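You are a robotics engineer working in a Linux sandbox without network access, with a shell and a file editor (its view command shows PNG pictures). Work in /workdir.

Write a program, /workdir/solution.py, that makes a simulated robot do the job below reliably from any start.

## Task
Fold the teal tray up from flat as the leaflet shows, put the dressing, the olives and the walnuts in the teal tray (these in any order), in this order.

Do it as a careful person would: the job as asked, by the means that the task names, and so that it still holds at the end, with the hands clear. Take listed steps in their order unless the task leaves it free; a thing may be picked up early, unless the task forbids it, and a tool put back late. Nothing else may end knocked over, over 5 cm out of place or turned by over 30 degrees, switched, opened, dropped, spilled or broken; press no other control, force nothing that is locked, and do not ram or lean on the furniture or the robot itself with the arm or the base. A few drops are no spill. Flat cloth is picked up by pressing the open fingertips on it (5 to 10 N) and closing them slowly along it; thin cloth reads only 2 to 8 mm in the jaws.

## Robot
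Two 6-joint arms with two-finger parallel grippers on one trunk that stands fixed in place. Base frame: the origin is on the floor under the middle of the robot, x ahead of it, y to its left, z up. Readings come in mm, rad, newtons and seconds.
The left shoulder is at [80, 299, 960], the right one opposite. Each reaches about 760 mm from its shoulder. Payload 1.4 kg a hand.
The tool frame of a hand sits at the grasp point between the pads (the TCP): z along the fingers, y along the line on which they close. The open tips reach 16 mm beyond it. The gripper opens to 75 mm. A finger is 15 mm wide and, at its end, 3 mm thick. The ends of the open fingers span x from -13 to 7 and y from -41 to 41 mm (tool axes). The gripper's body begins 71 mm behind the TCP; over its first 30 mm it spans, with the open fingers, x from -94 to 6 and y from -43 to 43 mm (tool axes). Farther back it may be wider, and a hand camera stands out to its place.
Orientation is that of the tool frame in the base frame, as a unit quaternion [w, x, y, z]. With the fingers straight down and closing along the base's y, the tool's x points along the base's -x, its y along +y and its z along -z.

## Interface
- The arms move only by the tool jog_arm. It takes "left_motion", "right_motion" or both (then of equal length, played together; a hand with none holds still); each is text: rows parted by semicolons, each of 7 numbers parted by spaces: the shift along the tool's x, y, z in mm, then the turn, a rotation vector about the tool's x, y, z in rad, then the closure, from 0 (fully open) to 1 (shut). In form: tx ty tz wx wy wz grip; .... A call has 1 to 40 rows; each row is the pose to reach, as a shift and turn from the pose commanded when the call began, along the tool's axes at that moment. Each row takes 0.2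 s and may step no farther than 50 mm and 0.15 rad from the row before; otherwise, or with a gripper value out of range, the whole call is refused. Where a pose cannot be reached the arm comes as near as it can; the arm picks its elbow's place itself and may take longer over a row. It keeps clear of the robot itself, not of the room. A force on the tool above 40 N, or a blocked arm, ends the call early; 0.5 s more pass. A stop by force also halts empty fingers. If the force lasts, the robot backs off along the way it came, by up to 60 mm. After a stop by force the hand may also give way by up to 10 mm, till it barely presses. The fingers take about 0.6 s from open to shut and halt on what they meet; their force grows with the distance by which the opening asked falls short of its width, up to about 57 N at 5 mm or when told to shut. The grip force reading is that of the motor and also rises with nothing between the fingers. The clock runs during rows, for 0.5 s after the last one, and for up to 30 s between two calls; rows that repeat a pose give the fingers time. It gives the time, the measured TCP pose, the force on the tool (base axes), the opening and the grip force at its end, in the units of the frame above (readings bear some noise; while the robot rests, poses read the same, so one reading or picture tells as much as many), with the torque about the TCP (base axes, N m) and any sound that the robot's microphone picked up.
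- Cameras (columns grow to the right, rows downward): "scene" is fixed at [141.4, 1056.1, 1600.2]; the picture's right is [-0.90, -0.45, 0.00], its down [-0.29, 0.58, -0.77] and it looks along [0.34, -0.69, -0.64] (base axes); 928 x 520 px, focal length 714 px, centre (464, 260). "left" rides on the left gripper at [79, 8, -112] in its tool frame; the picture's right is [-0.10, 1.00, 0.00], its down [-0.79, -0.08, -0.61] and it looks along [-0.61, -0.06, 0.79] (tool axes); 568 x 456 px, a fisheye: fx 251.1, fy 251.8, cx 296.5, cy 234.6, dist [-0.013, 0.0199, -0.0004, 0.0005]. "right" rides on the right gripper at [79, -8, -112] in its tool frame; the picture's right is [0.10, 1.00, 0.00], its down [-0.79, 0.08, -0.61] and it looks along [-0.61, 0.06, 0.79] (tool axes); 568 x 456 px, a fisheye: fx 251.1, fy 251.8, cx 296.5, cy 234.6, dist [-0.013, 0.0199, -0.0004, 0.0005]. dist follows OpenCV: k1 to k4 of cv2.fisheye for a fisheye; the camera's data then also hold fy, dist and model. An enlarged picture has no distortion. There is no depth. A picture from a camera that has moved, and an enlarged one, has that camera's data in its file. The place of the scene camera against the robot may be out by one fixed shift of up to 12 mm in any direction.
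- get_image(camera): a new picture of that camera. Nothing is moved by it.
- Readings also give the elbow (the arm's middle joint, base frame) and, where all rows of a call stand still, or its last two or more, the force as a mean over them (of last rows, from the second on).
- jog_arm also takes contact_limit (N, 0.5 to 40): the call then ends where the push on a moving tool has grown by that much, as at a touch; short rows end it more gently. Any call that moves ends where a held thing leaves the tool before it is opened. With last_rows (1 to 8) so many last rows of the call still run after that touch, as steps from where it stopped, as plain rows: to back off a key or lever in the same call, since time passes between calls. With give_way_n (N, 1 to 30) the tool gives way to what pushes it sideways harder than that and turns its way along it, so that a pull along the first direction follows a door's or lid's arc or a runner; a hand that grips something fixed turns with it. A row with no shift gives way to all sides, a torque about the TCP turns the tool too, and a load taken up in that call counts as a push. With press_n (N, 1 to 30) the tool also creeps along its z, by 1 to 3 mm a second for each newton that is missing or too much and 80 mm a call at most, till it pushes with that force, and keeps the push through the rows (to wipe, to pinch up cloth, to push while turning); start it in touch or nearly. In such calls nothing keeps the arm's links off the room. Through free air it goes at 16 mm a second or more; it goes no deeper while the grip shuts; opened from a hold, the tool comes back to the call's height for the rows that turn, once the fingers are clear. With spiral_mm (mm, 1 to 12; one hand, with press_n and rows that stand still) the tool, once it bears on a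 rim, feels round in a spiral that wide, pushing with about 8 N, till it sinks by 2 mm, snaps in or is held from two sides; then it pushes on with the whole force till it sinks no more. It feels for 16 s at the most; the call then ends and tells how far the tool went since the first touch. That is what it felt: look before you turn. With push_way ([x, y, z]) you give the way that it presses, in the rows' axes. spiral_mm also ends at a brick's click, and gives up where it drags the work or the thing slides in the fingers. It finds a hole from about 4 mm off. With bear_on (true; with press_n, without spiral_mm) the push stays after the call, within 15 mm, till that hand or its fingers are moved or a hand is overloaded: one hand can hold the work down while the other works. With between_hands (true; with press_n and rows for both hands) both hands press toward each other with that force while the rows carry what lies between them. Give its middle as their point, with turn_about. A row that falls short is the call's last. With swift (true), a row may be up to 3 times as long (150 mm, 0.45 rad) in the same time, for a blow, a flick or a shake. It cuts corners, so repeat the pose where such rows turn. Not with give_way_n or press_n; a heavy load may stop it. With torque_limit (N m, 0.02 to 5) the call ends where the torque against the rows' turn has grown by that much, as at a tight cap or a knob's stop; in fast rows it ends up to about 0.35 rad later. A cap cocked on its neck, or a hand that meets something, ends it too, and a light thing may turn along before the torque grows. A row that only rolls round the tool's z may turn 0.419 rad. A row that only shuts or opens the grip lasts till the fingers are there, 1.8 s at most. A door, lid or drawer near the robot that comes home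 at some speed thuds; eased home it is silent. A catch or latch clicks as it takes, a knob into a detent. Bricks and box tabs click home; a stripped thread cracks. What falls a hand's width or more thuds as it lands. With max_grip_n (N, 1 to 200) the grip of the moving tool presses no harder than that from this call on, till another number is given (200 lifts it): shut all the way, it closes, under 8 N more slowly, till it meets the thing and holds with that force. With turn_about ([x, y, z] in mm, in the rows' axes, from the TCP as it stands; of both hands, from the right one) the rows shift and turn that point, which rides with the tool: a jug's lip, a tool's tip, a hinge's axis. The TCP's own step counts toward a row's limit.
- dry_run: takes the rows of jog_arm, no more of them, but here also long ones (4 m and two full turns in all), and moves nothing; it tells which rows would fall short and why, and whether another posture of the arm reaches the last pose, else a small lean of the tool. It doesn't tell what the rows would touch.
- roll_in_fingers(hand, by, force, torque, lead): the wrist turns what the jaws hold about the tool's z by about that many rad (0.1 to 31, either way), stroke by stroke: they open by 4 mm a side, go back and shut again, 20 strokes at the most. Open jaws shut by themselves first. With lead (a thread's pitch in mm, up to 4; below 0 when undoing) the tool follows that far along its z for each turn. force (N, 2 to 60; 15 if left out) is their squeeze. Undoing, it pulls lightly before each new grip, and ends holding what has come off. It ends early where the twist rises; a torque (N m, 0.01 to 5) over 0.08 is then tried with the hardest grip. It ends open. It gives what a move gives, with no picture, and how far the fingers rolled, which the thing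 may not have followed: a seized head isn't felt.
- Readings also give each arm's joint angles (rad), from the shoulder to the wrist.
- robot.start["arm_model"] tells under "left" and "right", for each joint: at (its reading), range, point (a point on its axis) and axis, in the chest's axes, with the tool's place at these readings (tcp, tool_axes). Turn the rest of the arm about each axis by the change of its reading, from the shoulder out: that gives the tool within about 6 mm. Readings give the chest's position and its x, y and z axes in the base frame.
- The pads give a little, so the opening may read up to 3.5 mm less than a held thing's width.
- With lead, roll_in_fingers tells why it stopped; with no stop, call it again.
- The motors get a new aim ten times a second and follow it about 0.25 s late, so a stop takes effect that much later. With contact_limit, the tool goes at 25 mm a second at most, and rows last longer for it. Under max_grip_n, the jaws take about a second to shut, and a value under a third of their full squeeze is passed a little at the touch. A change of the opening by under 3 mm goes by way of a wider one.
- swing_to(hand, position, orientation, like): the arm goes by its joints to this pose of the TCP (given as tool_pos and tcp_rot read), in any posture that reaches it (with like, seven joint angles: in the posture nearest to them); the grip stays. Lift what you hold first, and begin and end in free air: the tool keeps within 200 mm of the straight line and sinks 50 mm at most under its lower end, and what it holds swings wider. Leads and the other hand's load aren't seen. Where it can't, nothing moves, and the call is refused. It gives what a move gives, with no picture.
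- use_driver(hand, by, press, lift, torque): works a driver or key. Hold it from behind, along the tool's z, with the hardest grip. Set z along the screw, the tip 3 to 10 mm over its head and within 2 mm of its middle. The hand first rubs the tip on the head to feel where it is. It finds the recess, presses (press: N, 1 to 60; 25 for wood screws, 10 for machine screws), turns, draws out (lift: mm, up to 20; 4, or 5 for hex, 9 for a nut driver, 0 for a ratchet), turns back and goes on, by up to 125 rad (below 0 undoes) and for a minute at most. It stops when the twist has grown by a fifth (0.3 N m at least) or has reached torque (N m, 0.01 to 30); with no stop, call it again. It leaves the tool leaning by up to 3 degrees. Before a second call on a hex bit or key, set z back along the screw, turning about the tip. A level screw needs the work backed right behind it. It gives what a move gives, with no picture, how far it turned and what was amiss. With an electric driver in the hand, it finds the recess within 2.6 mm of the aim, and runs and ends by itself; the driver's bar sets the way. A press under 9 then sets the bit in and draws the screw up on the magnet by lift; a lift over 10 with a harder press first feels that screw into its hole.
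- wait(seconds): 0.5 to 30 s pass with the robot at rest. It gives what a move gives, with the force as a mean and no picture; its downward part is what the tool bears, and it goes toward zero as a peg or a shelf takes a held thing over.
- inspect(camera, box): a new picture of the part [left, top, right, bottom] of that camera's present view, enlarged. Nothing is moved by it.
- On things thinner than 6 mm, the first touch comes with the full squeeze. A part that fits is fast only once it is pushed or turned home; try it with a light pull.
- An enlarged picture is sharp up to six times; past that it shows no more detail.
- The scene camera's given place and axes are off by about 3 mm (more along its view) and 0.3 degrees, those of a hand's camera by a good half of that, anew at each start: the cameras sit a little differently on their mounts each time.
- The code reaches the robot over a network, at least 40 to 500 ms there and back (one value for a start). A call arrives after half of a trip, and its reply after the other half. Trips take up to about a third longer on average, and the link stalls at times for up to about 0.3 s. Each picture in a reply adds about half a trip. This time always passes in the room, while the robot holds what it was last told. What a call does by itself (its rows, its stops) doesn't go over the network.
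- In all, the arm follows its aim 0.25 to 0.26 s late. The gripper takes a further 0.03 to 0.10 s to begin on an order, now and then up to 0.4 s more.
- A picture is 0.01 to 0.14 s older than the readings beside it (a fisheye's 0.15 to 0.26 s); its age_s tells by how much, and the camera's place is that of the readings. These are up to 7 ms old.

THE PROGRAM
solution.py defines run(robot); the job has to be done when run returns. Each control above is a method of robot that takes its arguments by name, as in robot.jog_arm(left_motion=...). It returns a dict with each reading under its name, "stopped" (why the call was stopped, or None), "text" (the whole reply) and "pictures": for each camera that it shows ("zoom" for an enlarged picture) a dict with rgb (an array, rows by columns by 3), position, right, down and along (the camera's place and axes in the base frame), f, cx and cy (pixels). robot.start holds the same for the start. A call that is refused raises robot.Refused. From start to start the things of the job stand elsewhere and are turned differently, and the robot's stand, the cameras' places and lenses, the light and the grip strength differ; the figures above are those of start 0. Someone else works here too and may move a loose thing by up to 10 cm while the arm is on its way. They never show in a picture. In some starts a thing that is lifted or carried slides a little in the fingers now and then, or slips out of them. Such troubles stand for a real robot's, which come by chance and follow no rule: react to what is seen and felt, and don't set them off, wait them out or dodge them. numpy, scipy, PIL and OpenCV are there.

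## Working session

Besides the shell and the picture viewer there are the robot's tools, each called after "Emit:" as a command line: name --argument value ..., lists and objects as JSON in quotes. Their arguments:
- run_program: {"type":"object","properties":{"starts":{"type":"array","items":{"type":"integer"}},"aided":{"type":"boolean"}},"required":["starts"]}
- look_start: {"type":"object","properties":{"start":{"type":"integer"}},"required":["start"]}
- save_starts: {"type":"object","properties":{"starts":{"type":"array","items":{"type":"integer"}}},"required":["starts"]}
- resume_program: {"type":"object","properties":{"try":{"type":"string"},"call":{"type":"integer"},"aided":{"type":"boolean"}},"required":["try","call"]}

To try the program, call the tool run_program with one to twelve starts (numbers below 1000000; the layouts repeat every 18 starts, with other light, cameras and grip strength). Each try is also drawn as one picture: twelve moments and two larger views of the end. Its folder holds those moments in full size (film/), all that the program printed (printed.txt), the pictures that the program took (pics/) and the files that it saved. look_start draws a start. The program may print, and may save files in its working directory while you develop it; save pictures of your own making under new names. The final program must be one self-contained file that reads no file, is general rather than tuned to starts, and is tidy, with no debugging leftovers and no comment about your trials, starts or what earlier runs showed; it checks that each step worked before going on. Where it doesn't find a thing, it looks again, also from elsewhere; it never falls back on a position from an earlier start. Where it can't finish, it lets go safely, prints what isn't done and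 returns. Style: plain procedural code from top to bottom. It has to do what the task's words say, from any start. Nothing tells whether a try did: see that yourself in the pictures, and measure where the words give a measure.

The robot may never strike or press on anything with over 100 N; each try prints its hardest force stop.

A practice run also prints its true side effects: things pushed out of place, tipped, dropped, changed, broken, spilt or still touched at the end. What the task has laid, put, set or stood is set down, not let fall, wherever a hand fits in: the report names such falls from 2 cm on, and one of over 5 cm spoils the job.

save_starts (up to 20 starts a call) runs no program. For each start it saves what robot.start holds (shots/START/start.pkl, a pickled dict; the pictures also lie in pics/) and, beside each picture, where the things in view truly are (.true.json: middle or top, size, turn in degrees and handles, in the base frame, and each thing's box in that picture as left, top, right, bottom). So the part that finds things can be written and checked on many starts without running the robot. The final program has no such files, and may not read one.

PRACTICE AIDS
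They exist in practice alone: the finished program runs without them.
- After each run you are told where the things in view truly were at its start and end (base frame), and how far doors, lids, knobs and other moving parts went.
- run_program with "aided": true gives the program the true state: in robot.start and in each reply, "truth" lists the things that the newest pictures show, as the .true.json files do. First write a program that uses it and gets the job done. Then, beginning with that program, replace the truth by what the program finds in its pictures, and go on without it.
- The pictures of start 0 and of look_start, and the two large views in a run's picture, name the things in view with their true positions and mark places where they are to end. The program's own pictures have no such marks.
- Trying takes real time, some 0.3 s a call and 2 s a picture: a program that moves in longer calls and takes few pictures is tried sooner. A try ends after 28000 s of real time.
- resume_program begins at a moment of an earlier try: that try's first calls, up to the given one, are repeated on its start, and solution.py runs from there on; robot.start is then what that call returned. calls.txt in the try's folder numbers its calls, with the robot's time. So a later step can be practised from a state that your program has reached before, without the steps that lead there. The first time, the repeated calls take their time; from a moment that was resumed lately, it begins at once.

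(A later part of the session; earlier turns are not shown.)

View /tmp/m0.png

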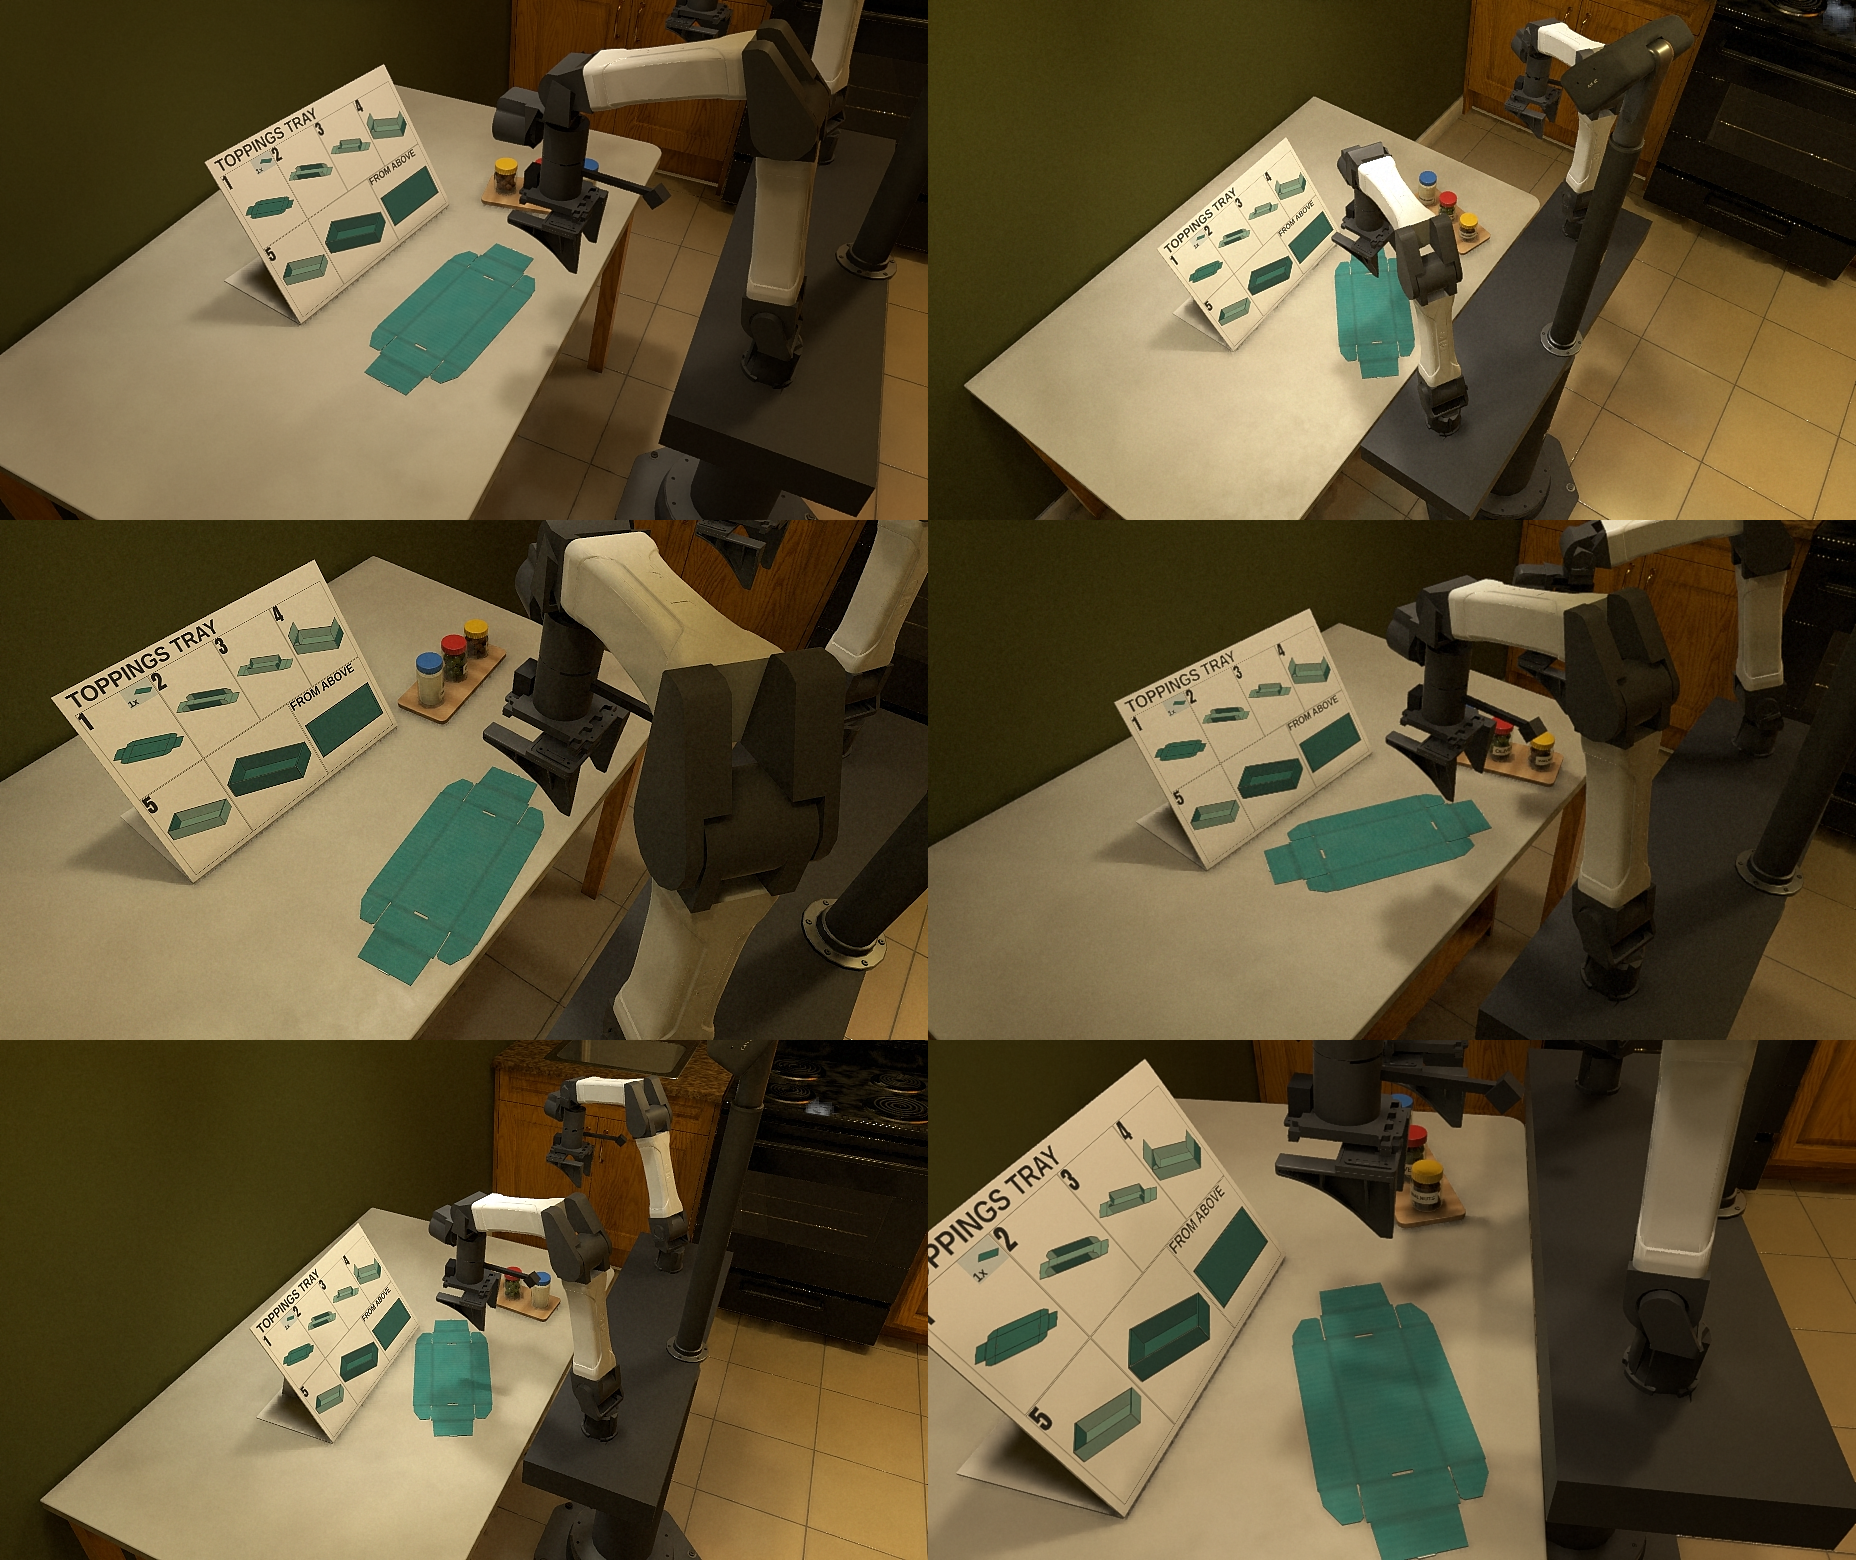

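View /tmp/m1.png

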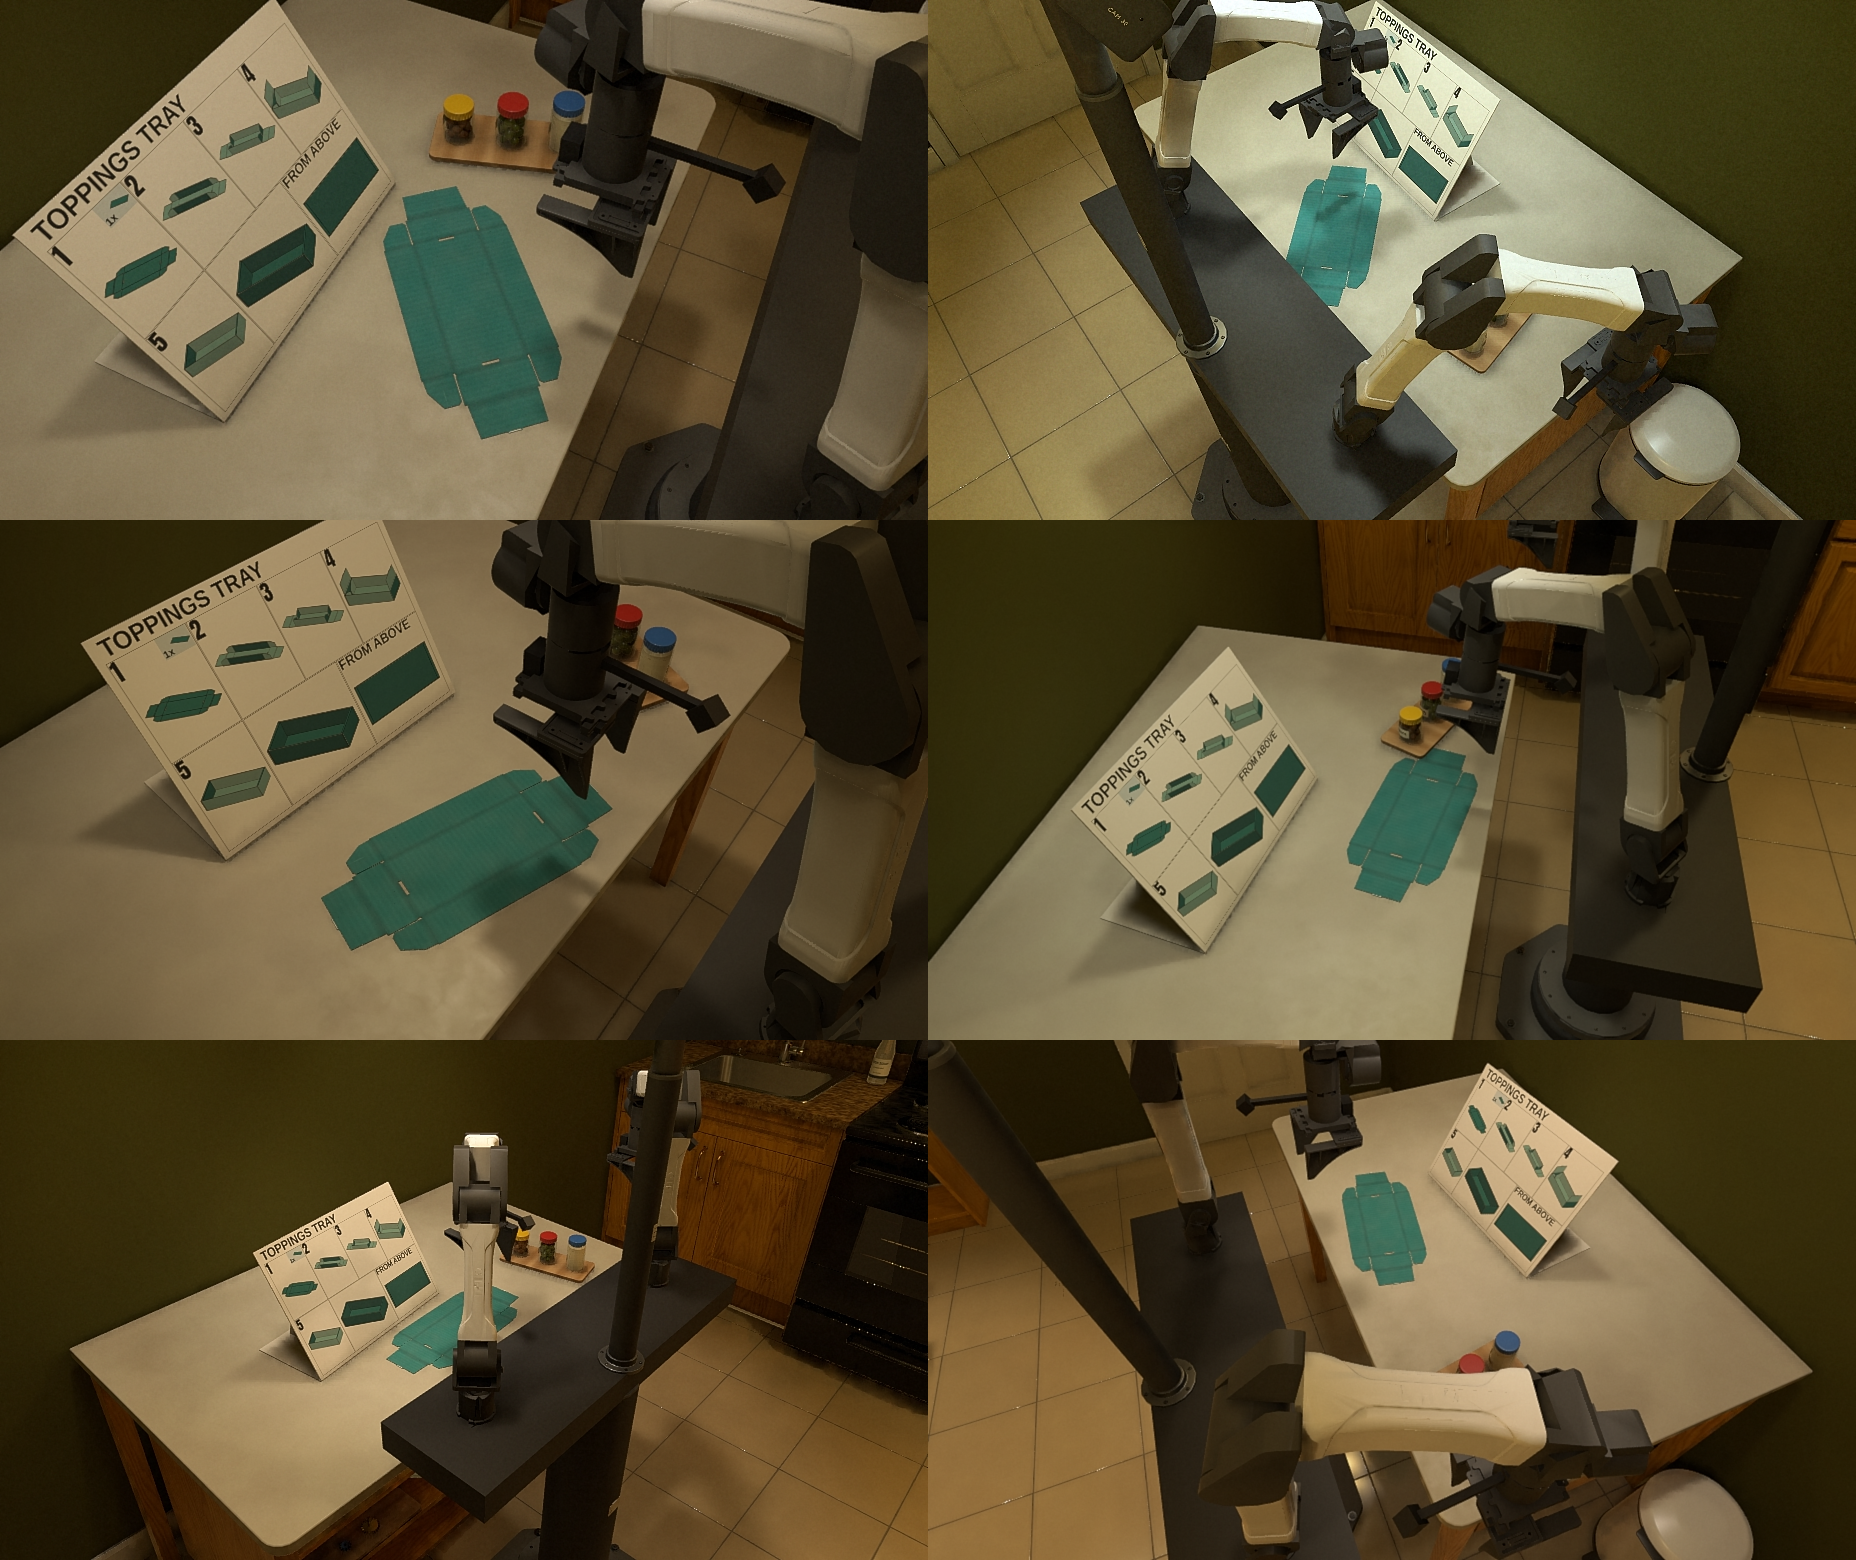

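View /tmp/m2.png

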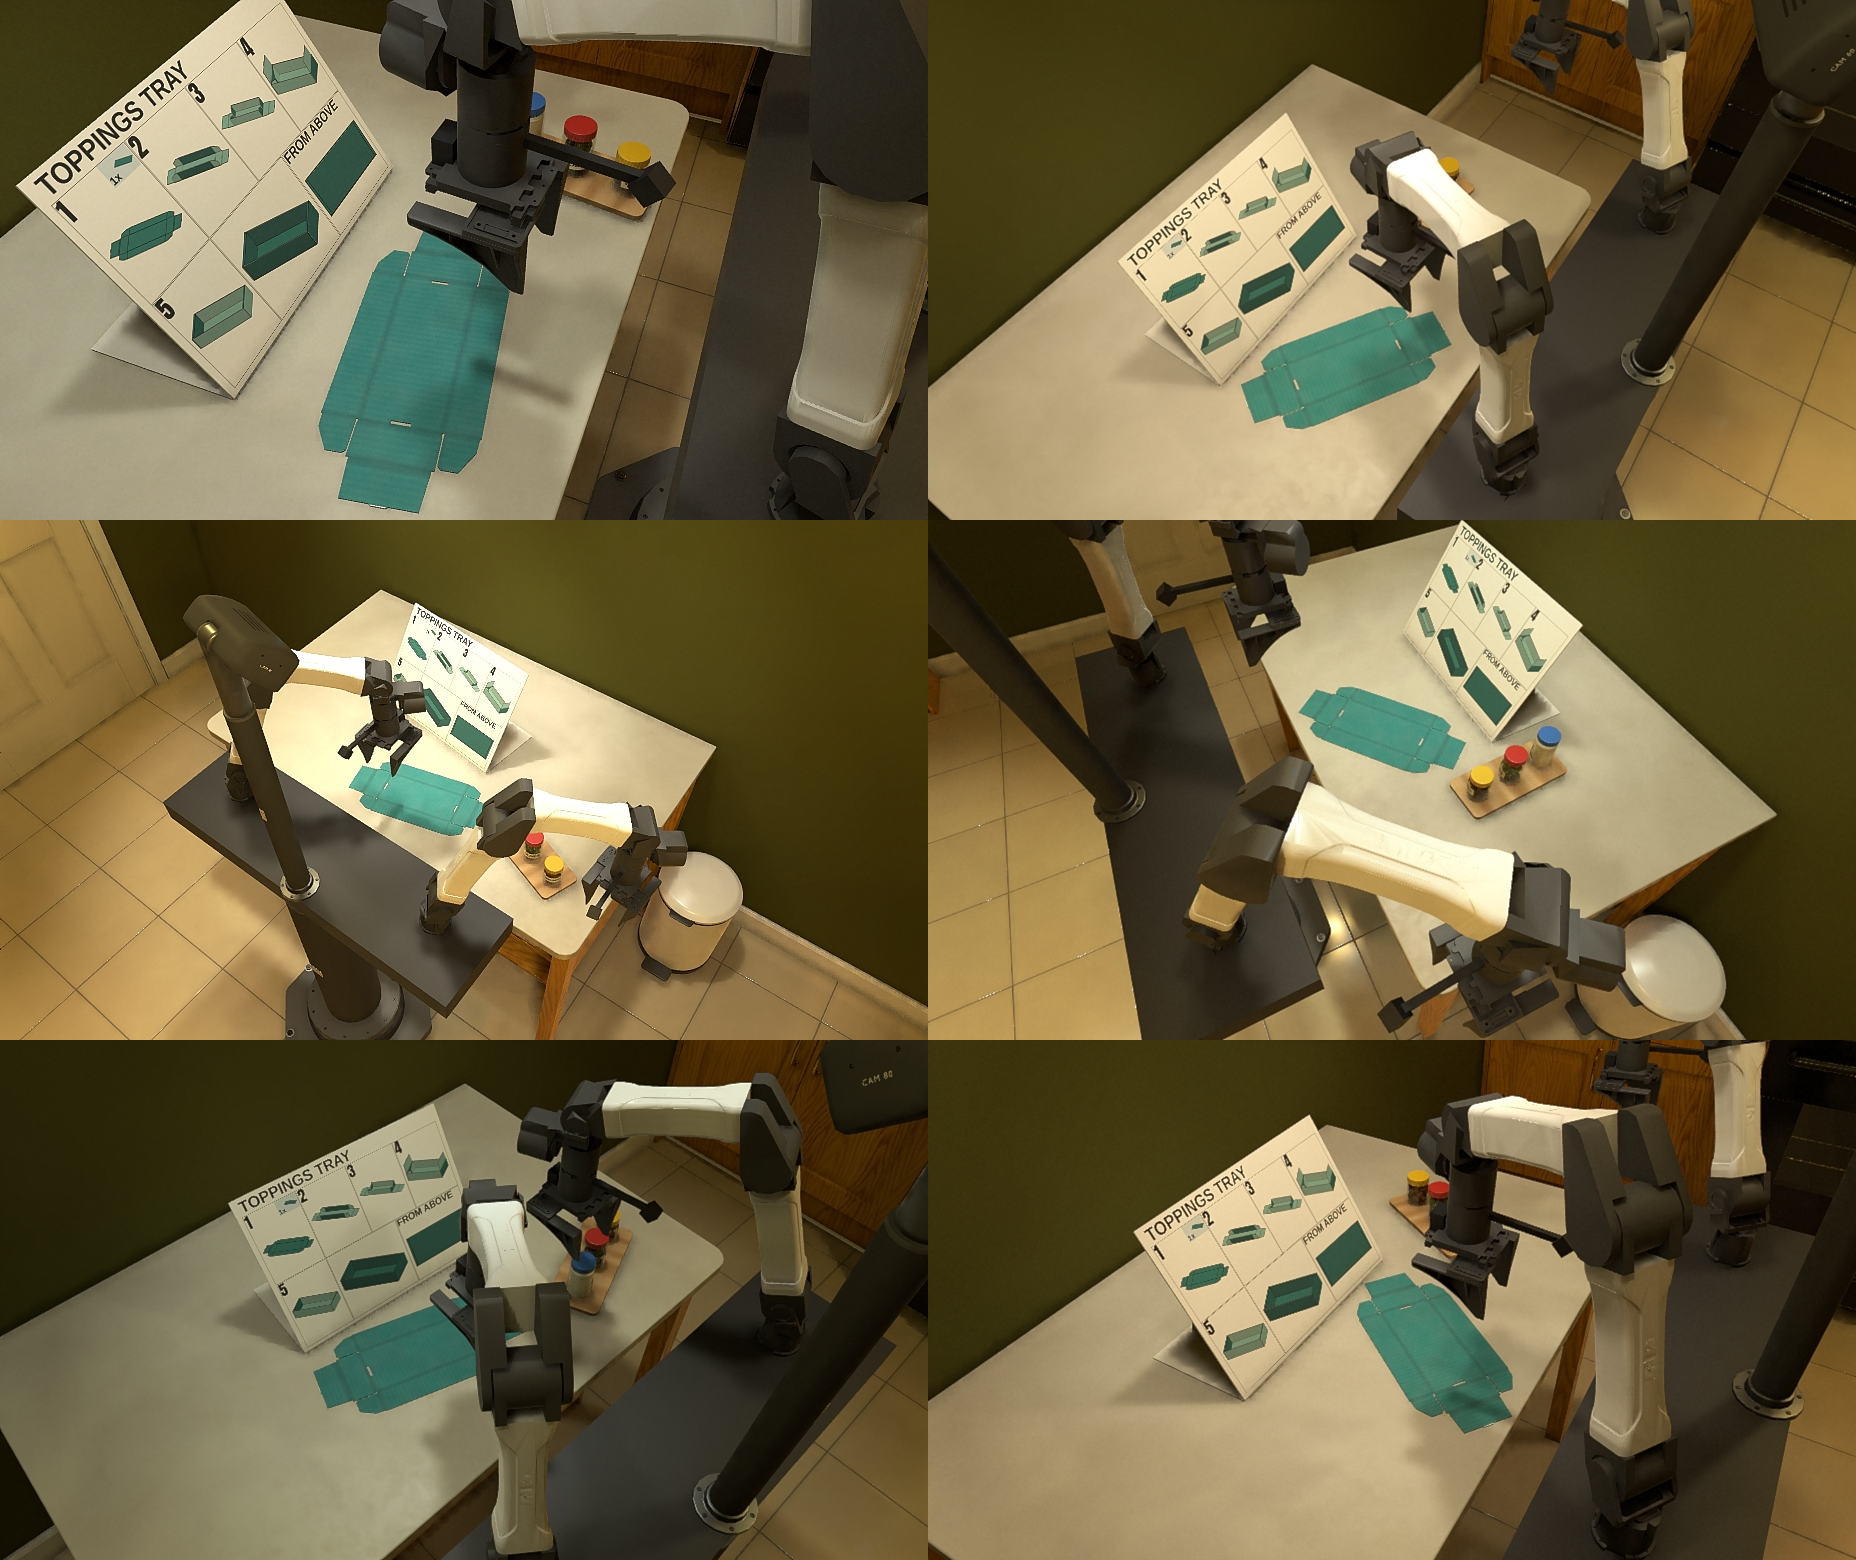

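```bash
cd /workdir; python3 -c "
import json,pickle
for i in range(18):
    T={}
    for c in ['scene','left','right']:
        for t in json.load(open(f'shots/{i}/pics/000_{c}.true.json'))['things']: T[t['name']]=t
    s=pickle.load(open(f'shots/{i}/start.pkl','rb'))
    print(i,s['left_tool_pos'],s['right_tool_pos'],s['pictures']['scene']['position'],s['chest position'])
    for n,t in T.items():
        if 'pivot' not in t: print('    ',n,t.get('centre',t.get('top')),t['size'],t['yaw'],t.get('foot_top_z'))
"
```

```text
0 [335.6, 278.5, 952.8] [295.0, -408.5, 978.7] [ 141.4 1056.1 1600.2] [-0.1, -0.0, 959.8]
     teal tray [541.0, 275.0, 741.0] [211.0, 92.0, 2.0] -98.0 [740.0, 742.0]
     dressing [450.0, -109.0, 796.0] [48.0, 48.0, 88.0] 48.0 [752.0, 840.0]
     teal tray inside [545.0, 275.0, 742.0] [172.0, 66.0] -98.0 None
     olives [528.0, -95.0, 790.0] [48.0, 48.0, 76.0] 56.0 [752.0, 828.0]
     walnuts [607.0, -81.0, 783.0] [48.0, 48.0, 62.0] 64.0 [752.0, 814.0]
1 [308.3, 130.2, 1011.8] [244.6, -480.4, 975.8] [-220.5  886.5 2132.4] [-0.0, -0.0, 960.0]
     teal tray [381.0, 89.0, 741.0] [211.0, 92.0, 2.0] -50.0 [740.0, 742.0]
     dressing [462.0, -272.0, 796.0] [48.0, 48.0, 88.0] -159.0 [752.0, 840.0]
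     teal tray inside [384.0, 91.0, 742.0] [172.0, 66.0] -50.0 None
     olives [385.0, -248.0, 790.0] [48.0, 48.0, 76.0] -151.0 [752.0, 828.0]
     walnuts [309.0, -225.0, 783.0] [48.0, 48.0, 62.0] -143.0 [752.0, 814.0]
     prep board [385.0, -248.0, 746.0] [104.0, 240.0, 12.0] -107.0 [740.0, 752.0]
2 [251.6, 105.7, 1014.8] [258.9, -463.9, 994.8] [  94.9  530.1 1511.3] [-0.2, 0.0, 959.8]
     teal tray [413.0, 118.0, 741.0] [211.0, 92.0, 2.0] -82.0 [740.0, 742.0]
     dressing [659.0, -130.0, 796.0] [48.0, 48.0, 88.0] -46.0 [752.0, 840.0]
     teal tray inside [417.0, 118.0, 742.0] [172.0, 66.0] -82.0 None
     olives [667.0, -209.0, 790.0] [48.0, 48.0, 76.0] -38.0 [752.0, 828.0]
     walnuts [675.0, -289.0, 783.0] [48.0, 48.0, 62.0] -30.0 [752.0, 814.0]
3 [334.7, 208.7, 976.7] [313.0, -118.7, 953.1] [ -52.2  883.8 1588.6] [0.1, -0.1, 960.0]
     teal tray [507.0, 178.0, 741.0] [211.0, 92.0, 2.0] -122.0 [740.0, 742.0]
     dressing [542.0, -125.0, 796.0] [48.0, 48.0, 88.0] -127.0 [752.0, 840.0]
     teal tray inside [511.0, 176.0, 742.0] [172.0, 66.0] -122.0 None
     olives [464.0, -145.0, 790.0] [48.0, 48.0, 76.0] -119.0 [752.0, 828.0]
     walnuts [387.0, -165.0, 783.0] [48.0, 48.0, 62.0] -111.0 [752.0, 814.0]
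     prep board [464.0, -145.0, 746.0] [104.0, 240.0, 12.0] -75.0 [740.0, 752.0]
4 [348.3, 183.9, 953.5] [350.6, -495.8, 953.1] [-104.1 1254.6 1884.6] [-0.1, -0.2, 959.8]
     teal tray [437.0, 168.0, 741.0] [211.0, 92.0, 2.0] 117.0 [740.0, 742.0]
     dressing [339.0, -148.0, 796.0] [48.0, 48.0, 88.0] 33.0 [752.0, 840.0]
     teal tray inside [434.0, 166.0, 742.0] [172.0, 66.0] 117.0 None
     olives [419.0, -155.0, 790.0] [48.0, 48.0, 76.0] 41.0 [752.0, 828.0]
     walnuts [499.0, -162.0, 783.0] [48.0, 48.0, 62.0] 49.0 [752.0, 814.0]
5 [323.0, 228.2, 982.1] [271.2, -39.2, 953.0] [ 257.6  785.1 1371.4] [-0.0, 0.1, 960.1]
     teal tray [330.0, 266.0, 741.0] [211.0, 92.0, 2.0] 109.0 [740.0, 742.0]
     dressing [367.0, -253.0, 796.0] [48.0, 48.0, 88.0] 149.0 [752.0, 840.0]
     teal tray inside [326.0, 264.0, 742.0] [172.0, 66.0] 109.0 None
     olives [338.0, -179.0, 790.0] [48.0, 48.0, 76.0] 157.0 [752.0, 828.0]
     walnuts [309.0, -104.0, 783.0] [48.0, 48.0, 62.0] 165.0 [752.0, 814.0]
     prep board [338.0, -179.0, 746.0] [104.0, 240.0, 12.0] -159.0 [740.0, 752.0]
6 [309.4, 126.1, 953.2] [270.3, -445.9, 985.1] [ 265.6  617.9 1515.8] [-0.0, 0.1, 959.9]
     teal tray [499.0, 143.0, 741.0] [211.0, 92.0, 2.0] -47.0 [740.0, 742.0]
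     dressing [490.0, -166.0, 796.0] [48.0, 48.0, 88.0] 56.0 [752.0, 840.0]
     teal tray inside [502.0, 145.0, 742.0] [172.0, 66.0] -47.0 None
     olives [566.0, -141.0, 790.0] [48.0, 48.0, 76.0] 64.0 [752.0, 828.0]
     walnuts [642.0, -115.0, 783.0] [48.0, 48.0, 62.0] 72.0 [752.0, 814.0]
7 [351.3, 179.0, 953.5] [323.4, -533.1, 952.7] [-195.4 -713.7 1939.6] [-0.0, -0.1, 960.0]
     teal tray [329.0, 133.0, 741.0] [211.0, 92.0, 2.0] 44.0 [740.0, 742.0]
     dressing [361.0, -265.0, 796.0] [48.0, 48.0, 88.0] 50.0 [752.0, 840.0]
     teal tray inside [326.0, 136.0, 742.0] [172.0, 66.0] 44.0 None
     olives [440.0, -248.0, 790.0] [48.0, 48.0, 76.0] 58.0 [752.0, 828.0]
     walnuts [518.0, -231.0, 783.0] [48.0, 48.0, 62.0] 66.0 [752.0, 814.0]
8 [335.3, 208.2, 953.2] [286.6, -420.9, 990.3] [ 141.8  667.7 1502.3] [0.1, -0.0, 959.8]
     teal tray [460.0, 258.0, 741.0] [211.0, 92.0, 2.0] -109.0 [740.0, 742.0]
     dressing [440.0, -151.0, 796.0] [48.0, 48.0, 88.0] 12.0 [752.0, 840.0]
     teal tray inside [463.0, 257.0, 742.0] [172.0, 66.0] -109.0 None
     olives [512.0, -186.0, 790.0] [48.0, 48.0, 76.0] 20.0 [752.0, 828.0]
     walnuts [584.0, -220.0, 783.0] [48.0, 48.0, 62.0] 28.0 [752.0, 814.0]
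9 [316.4, 108.8, 953.2] [266.9, -458.5, 998.6] [ 283.4 1016.1 1698.2] [-0.2, 0.2, 960.0]
     teal tray [440.0, 118.0, 741.0] [211.0, 92.0, 2.0] 82.0 [740.0, 742.0]
     dressing [433.0, -237.0, 796.0] [48.0, 48.0, 88.0] 107.0 [752.0, 840.0]
     teal tray inside [436.0, 118.0, 742.0] [172.0, 66.0] 82.0 None
     olives [462.0, -163.0, 790.0] [48.0, 48.0, 76.0] 115.0 [752.0, 828.0]
     walnuts [491.0, -88.0, 783.0] [48.0, 48.0, 62.0] 123.0 [752.0, 814.0]
10 [273.9, -1.2, 953.4] [202.2, -516.4, 979.8] [-567.1 1003.  1729.5] [-0.1, 0.1, 959.9]
     teal tray [375.0, 18.0, 741.0] [211.0, 92.0, 2.0] 94.0 [740.0, 742.0]
     dressing [318.0, -372.0, 796.0] [48.0, 48.0, 88.0] 51.0 [752.0, 840.0]
     teal tray inside [371.0, 18.0, 742.0] [172.0, 66.0] 94.0 None
     olives [396.0, -354.0, 790.0] [48.0, 48.0, 76.0] 59.0 [752.0, 828.0]
     walnuts [474.0, -336.0, 783.0] [48.0, 48.0, 62.0] 67.0 [752.0, 814.0]
11 [288.2, 270.6, 1020.2] [301.1, -389.3, 974.0] [ 157.  -494.8 1606.9] [-0.0, 0.0, 959.9]
     teal tray [461.0, 333.0, 741.0] [211.0, 92.0, 2.0] -101.0 [740.0, 742.0]
     dressing [530.0, -128.0, 796.0] [48.0, 48.0, 88.0] -132.0 [752.0, 840.0]
     teal tray inside [465.0, 332.0, 742.0] [172.0, 66.0] -101.0 None
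     olives [451.0, -142.0, 790.0] [48.0, 48.0, 76.0] -124.0 [752.0, 828.0]
     walnuts [372.0, -155.0, 783.0] [48.0, 48.0, 62.0] -116.0 [752.0, 814.0]
     prep board [451.0, -142.0, 746.0] [104.0, 240.0, 12.0] -80.0 [740.0, 752.0]
12 [340.0, 200.3, 953.4] [281.7, -433.7, 952.1] [ 226.8  635.4 1423.1] [-0.0, 0.1, 960.0]
     teal tray [459.0, 199.0, 741.0] [211.0, 92.0, 2.0] 102.0 [740.0, 742.0]
     dressing [464.0, -181.0, 796.0] [48.0, 48.0, 88.0] -150.0 [752.0, 840.0]
     teal tray inside [455.0, 198.0, 742.0] [172.0, 66.0] 102.0 None
     olives [385.0, -170.0, 790.0] [48.0, 48.0, 76.0] -142.0 [752.0, 828.0]
     walnuts [306.0, -159.0, 783.0] [48.0, 48.0, 62.0] -134.0 [752.0, 814.0]
13 [293.2, 162.0, 1000.0] [364.0, -468.6, 952.1] [ -18.2  711.  1923.9] [-0.0, 0.2, 960.0]
     teal tray [405.0, 236.0, 741.0] [211.0, 92.0, 2.0] -121.0 [740.0, 742.0]
     dressing [511.0, -84.0, 796.0] [48.0, 48.0, 88.0] -60.0 [752.0, 840.0]
     teal tray inside [408.0, 234.0, 742.0] [172.0, 66.0] -121.0 None
     olives [499.0, -163.0, 790.0] [48.0, 48.0, 76.0] -52.0 [752.0, 828.0]
     walnuts [487.0, -242.0, 783.0] [48.0, 48.0, 62.0] -44.0 [752.0, 814.0]
14 [272.4, 28.0, 953.1] [239.7, -601.7, 953.4] [-493.4 -786.6 2244.4] [0.1, -0.0, 960.0]
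     teal tray [371.0, -4.0, 741.0] [211.0, 92.0, 2.0] -76.0 [740.0, 742.0]
     dressing [418.0, -269.0, 796.0] [48.0, 48.0, 88.0] -73.0 [752.0, 840.0]
     teal tray inside [375.0, -3.0, 742.0] [172.0, 66.0] -76.0 None
     olives [389.0, -344.0, 790.0] [48.0, 48.0, 76.0] -65.0 [752.0, 828.0]
     walnuts [360.0, -418.0, 783.0] [48.0, 48.0, 62.0] -57.0 [752.0, 814.0]
15 [253.5, 100.5, 1022.8] [306.7, -545.2, 952.3] [ 191.  -620.5 1598.6] [0.0, 0.0, 959.9]
     teal tray [482.0, 46.0, 741.0] [211.0, 92.0, 2.0] -51.0 [740.0, 742.0]
     dressing [743.0, -198.0, 796.0] [48.0, 48.0, 88.0] -138.0 [752.0, 840.0]
     teal tray inside [485.0, 48.0, 742.0] [172.0, 66.0] -51.0 None
     olives [663.0, -203.0, 790.0] [48.0, 48.0, 76.0] -130.0 [752.0, 828.0]
     walnuts [584.0, -208.0, 783.0] [48.0, 48.0, 62.0] -122.0 [752.0, 814.0]
16 [322.9, 87.7, 953.2] [360.5, -162.2, 953.5] [ -96.4  536.7 1824.2] [-0.1, -0.1, 960.0]
     teal tray [500.0, 98.0, 741.0] [211.0, 92.0, 2.0] -107.0 [740.0, 742.0]
     dressing [398.0, -209.0, 796.0] [48.0, 48.0, 88.0] -30.0 [752.0, 840.0]
     teal tray inside [504.0, 96.0, 742.0] [172.0, 66.0] -107.0 None
     olives [429.0, -283.0, 790.0] [48.0, 48.0, 76.0] -22.0 [752.0, 828.0]
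     walnuts [459.0, -357.0, 783.0] [48.0, 48.0, 62.0] -14.0 [752.0, 814.0]
     prep board [429.0, -283.0, 746.0] [104.0, 240.0, 12.0] 22.0 [740.0, 752.0]
17 [318.4, 102.4, 953.4] [280.0, -575.5, 954.0] [  50.6  806.8 1568.3] [-0.1, -0.0, 960.0]
     teal tray [442.0, 24.0, 741.0] [211.0, 92.0, 2.0] -36.0 [740.0, 742.0]
     dressing [527.0, -262.0, 796.0] [48.0, 48.0, 88.0] 8.0 [752.0, 840.0]
     teal tray inside [444.0, 27.0, 742.0] [172.0, 66.0] -36.0 None
     olives [597.0, -301.0, 790.0] [48.0, 48.0, 76.0] 16.0 [752.0, 828.0]
     walnuts [666.0, -341.0, 783.0] [48.0, 48.0, 62.0] 24.0 [752.0, 814.0]
```

```bash
cd /workdir; cat > solution.py <<'E'
import numpy as np, pickle
from PIL import Image
def run(robot):
    import json
    print(json.dumps(robot.start.get("truth"),default=str))
    print([m for m in dir(robot) if not m.startswith('__')])
    for i,b in enumerate([[30,120,230,300],[160,40,360,200],[160,180,400,380],[300,380,520,520],[300,220,520,400]]):
        r=robot.inspect(camera="scene",box=b)
        print(r["text"])
        print({k:(v if k!='rgb' else v.shape) for k,v in r["pictures"]["zoom"].items()})
    r=robot.get_image(camera="left")
    print(r["text"], r.keys())
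    r=robot.inspect(camera="left",box=[150,100,450,400])
    print({k:(v if k!='rgb' else v.shape) for k,v in r["pictures"]["zoom"].items()})
    r=robot.jog_arm(left_motion="0 0 -10 0 0 0 0")
    print(r["text"], r.keys(), r["pictures"].keys())
    r=robot.dry_run(left_motion="0 0 -10 0 0 0 0; -700 0 0 0 0 0 0")
    print(r)
    r=robot.wait(seconds=0.5)
    print(r)
E
```

```text
(no output)
```

Emit:
run_program --starts '[12]' --aided true

```text
start 12: the program ran to its end; ended at 5 s after 10 calls; force stops 0; side effects: none; picture: runs/002_start12/film.png
truly, at the start (base frame, mm): teal tray middle [459.0, 199.0, 741.0], turned 102.0 degrees; dressing middle [464.0, -181.0, 796.0], turned -150.0 degrees; teal tray inside top [455.0, 198.0, 742.0], turned 102.0 degrees; olives middle [385.0, -170.0, 790.0], turned -142.0 degrees; walnuts middle [306.0, -159.0, 783.0], turned -134.0 degrees; teal tray back wall middle [393.0, 185.0, 741.0], turned to -0.0 degrees (shut 90.0, open 0.0); teal tray right back ear middle [370.0, 305.0, 741.0], turned to 0.0 degrees (shut 90.0, open 0.0); teal tray right outer wall middle [433.0, 323.0, 741.0], turned to 0.0 degrees (shut 90.0, open 0.0); teal tray left back ear middle [420.0, 65.0, 741.0], turned to 0.0 degrees (shut 90.0, open 0.0); teal tray right wall top middle [428.0, 346.0, 741.0], turned to -0.0 degrees (shut 90.0, open 0.0); teal tray front wall middle [525.0, 212.0, 741.0], turned to -0.0 degrees (shut 90.0, open 0.0); teal tray right inner wall middle [423.0, 368.0, 741.0], turned to -0.0 degrees (shut 90.0, open 0.0); teal tray left outer wall middle [485.0, 74.0, 741.0], turned to 0.0 degrees (shut 90.0, open 0.0); teal tray right front ear middle [498.0, 332.0, 741.0],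 turned to 0.0 degrees (shut 90.0, open 0.0); teal tray left wall top middle [490.0, 52.0, 741.0], turned to -0.0 degrees (shut 90.0, open 0.0); teal tray left inner wall middle [494.0, 29.0, 741.0], turned to -0.0 degrees (shut 90.0, open 0.0)
truly, at the end (base frame, mm): teal tray middle [459.0, 199.0, 741.0], turned 102.0 degrees; dressing middle [464.0, -181.0, 796.0], turned -150.0 degrees; teal tray inside top [455.0, 198.0, 742.0], turned 102.0 degrees; olives middle [385.0, -170.0, 790.0], turned -142.0 degrees; walnuts middle [306.0, -159.0, 783.0], turned -134.0 degrees; teal tray back wall middle [393.0, 185.0, 741.0], turned to -0.0 degrees (shut 90.0, open 0.0); teal tray right back ear middle [370.0, 305.0, 741.0], turned to 0.0 degrees (shut 90.0, open 0.0); teal tray right outer wall middle [433.0, 323.0, 741.0], turned to 0.0 degrees (shut 90.0, open 0.0); teal tray left back ear middle [420.0, 65.0, 741.0], turned to 0.0 degrees (shut 90.0, open 0.0); teal tray right wall top middle [428.0, 346.0, 741.0], turned to -0.0 degrees (shut 90.0, open 0.0); teal tray front wall middle [525.0, 212.0, 741.0], turned to -0.0 degrees (shut 90.0, open 0.0); teal tray right inner wall middle [423.0, 368.0, 741.0], turned to -0.0 degrees (shut 90.0, open 0.0); teal tray left outer wall middle [485.0, 74.0, 741.0], turned to 0.0 degrees (shut 90.0, open 0.0); teal tray right front ear middle [498.0, 332.0, 741.0], turned to 0.0 degrees (shut 90.0, open 0.0); teal tray left wall top middle [490.0, 52.0, 741.0], turned to -0.0 degrees (shut 90.0, open 0.0); teal tray left inner wall middle [494.0, 29.0, 741.0], turned to -0.0 degrees (shut 90.0, open 0.0)
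truly, parts that move: teal tray back wall turns from 90 (shut) to 0 (open) degrees: -0 at the start, -0 to -0 on the way, -0 at the end; teal tray right back ear turns from 90 (shut) to 0 (open) degrees: 0 at the start, 0 to 0 on the way, 0 at the end; teal tray right outer wall turns from 90 (shut) to 0 (open) degrees: 0 at the start, 0 to 0 on the way, 0 at the end; teal tray left back ear turns from 90 (shut) to 0 (open) degrees: 0 at the start, 0 to 0 on the way, 0 at the end; teal tray right wall top turns from 90 (shut) to 0 (open) degrees: -0 at the start, -0 to -0 on the way, -0 at the end; teal tray front wall turns from 90 (shut) to 0 (open) degrees: -0 at the start, -0 to -0 on the way, -0 at the end; teal tray right inner wall turns from 90 (shut) to 0 (open) degrees: -0 at the start, -0 to -0 on the way, -0 at the end; teal tray left outer wall turns from 90 (shut) to 0 (open) degrees: 0 at the start, 0 to 0 on the way, 0 at the end
ntre': [385.0, -170.0, 790.0], 'size': [48.0, 48.0, 76.0], 'yaw': -142.0, 'tilt': 0, 'foot_top_z': [752.0, 828.0]}, {'name': 'walnuts', 'centre': [306.0, -159.0, 783.0], 'size': [48.0, 48.0, 62.0], 'yaw': -134.0, 'tilt': 0, 'foot_top_z': [752.0, 814.0]}, {'name': 'teal tray back wall', 'centre': [393.0, 185.0, 741.0], 'moves': 'turns', 'axis': [-0.21, 0.98, 0.0], 'pivot': [414.0, 189.0, 741.0], 'now': -0.0, 'shut_open': [90.0, 0.0]}, {'name': 'teal tray right back ear', 'centre': [370.0, 305.0, 741.0], 'handles': [[370.0, 320.0, 741.0]], 'moves': 'turns', 'axis': [0.98, 0.21, 0.0], 'pivot': [372.0, 286.0, 741.0], 'now': 0.0, 'shut_open': [90.0, 0.0]}, {'name': 'teal tray right outer wall', 'centre': [433.0, 323.0, 741.0], 'moves': 'turns', 'axis': [0.98, 0.21, 0.0], 'pivot': [437.0, 302.0, 741.0], 'now': 0.0, 'shut_open': [90.0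, 0.0]}, {'name': 'teal tray left back ear', 'centre': [420.0, 65.0, 741.0], 'handles': [[427.0, 52.0, 741.0]], 'moves': 'turns', 'axis': [-0.98, -0.21, 0.0], 'pivot': [414.0, 84.0, 741.0], 'now': 0.0, 'shut_open': [90.0, 0.0]}, {'name': 'teal tray right wall top', 'centre': [428.0, 346.0, 741.0], 'moves': 'turns', 'axis': [0.98, 0.21, 0.0], 'pivot': [429.0, 343.0, 741.0], 'now': -0.0, 'shut_open': [90.0, 0.0]}, {'name': 'teal tray front wall', 'centre': [525.0, 212.0, 741.0], 'moves': 'turns', 'axis': [0.21, -0.98, 0.0], 'pivot': [504.0, 208.0, 741.0], 'now': -0.0, 'shut_open': [90.0, 0.0]}, {'name': 'teal tray right inner wall', 'centre': [423.0, 368.0, 741.0], 'handles': [[421.0, 381.0, 741.0]], 'moves': 'turns', 'axis': [0.98, 0.21, 0.0], 'pivot': [428.0, 348.0, 741.0], 'now': -0.0, 'shut_open': [90.0, 0.0]}, {'name': 'teal tray left outer wall', 'centre': [485.0, 74.0, 741.0], 'moves': 'turns', 'axis': [-0.98, -0.21, 0.0], 'pivot': [481.0, 95.0, 741.0], 'now': 0.0, 'shut_open': [90.0, 0.0]}, {'name': 'teal tray right front ear', 'centre': [498.0, 332.0, 741.0], 'handles': [[491.0, 346.0, 741.0]], 'moves': 'turns', 'axis': [0.98, 0.21, 0.0], 'pivot': [504.0, 314.0, 741.0], 'now': 0.0, 'shut_open': [90.0, 0.0]}, {'name': 'teal tray left wall top', 'centre': [490.0, 52.0, 741.0], 'moves': 'turns', 'axis': [-0.98, -0.21, 0.0], 'pivot': [489.0, 54.0, 741.0], 'now': -0.0, 'shut_open': [90.0, 0.0]}, {'name': 'teal tray left inner wall', 'centre': [494.0, 29.0, 741.0], 'handles': [[497.0, 17.0, 741.0]], 'moves': 'turns', 'axis': [-0.98, -0.21, 0.0], 'pivot': [490.0, 49.0, 741.0], 'now': -0.0, 'shut_open': [90.0, 0.0]}], 'pictures': {}}
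```

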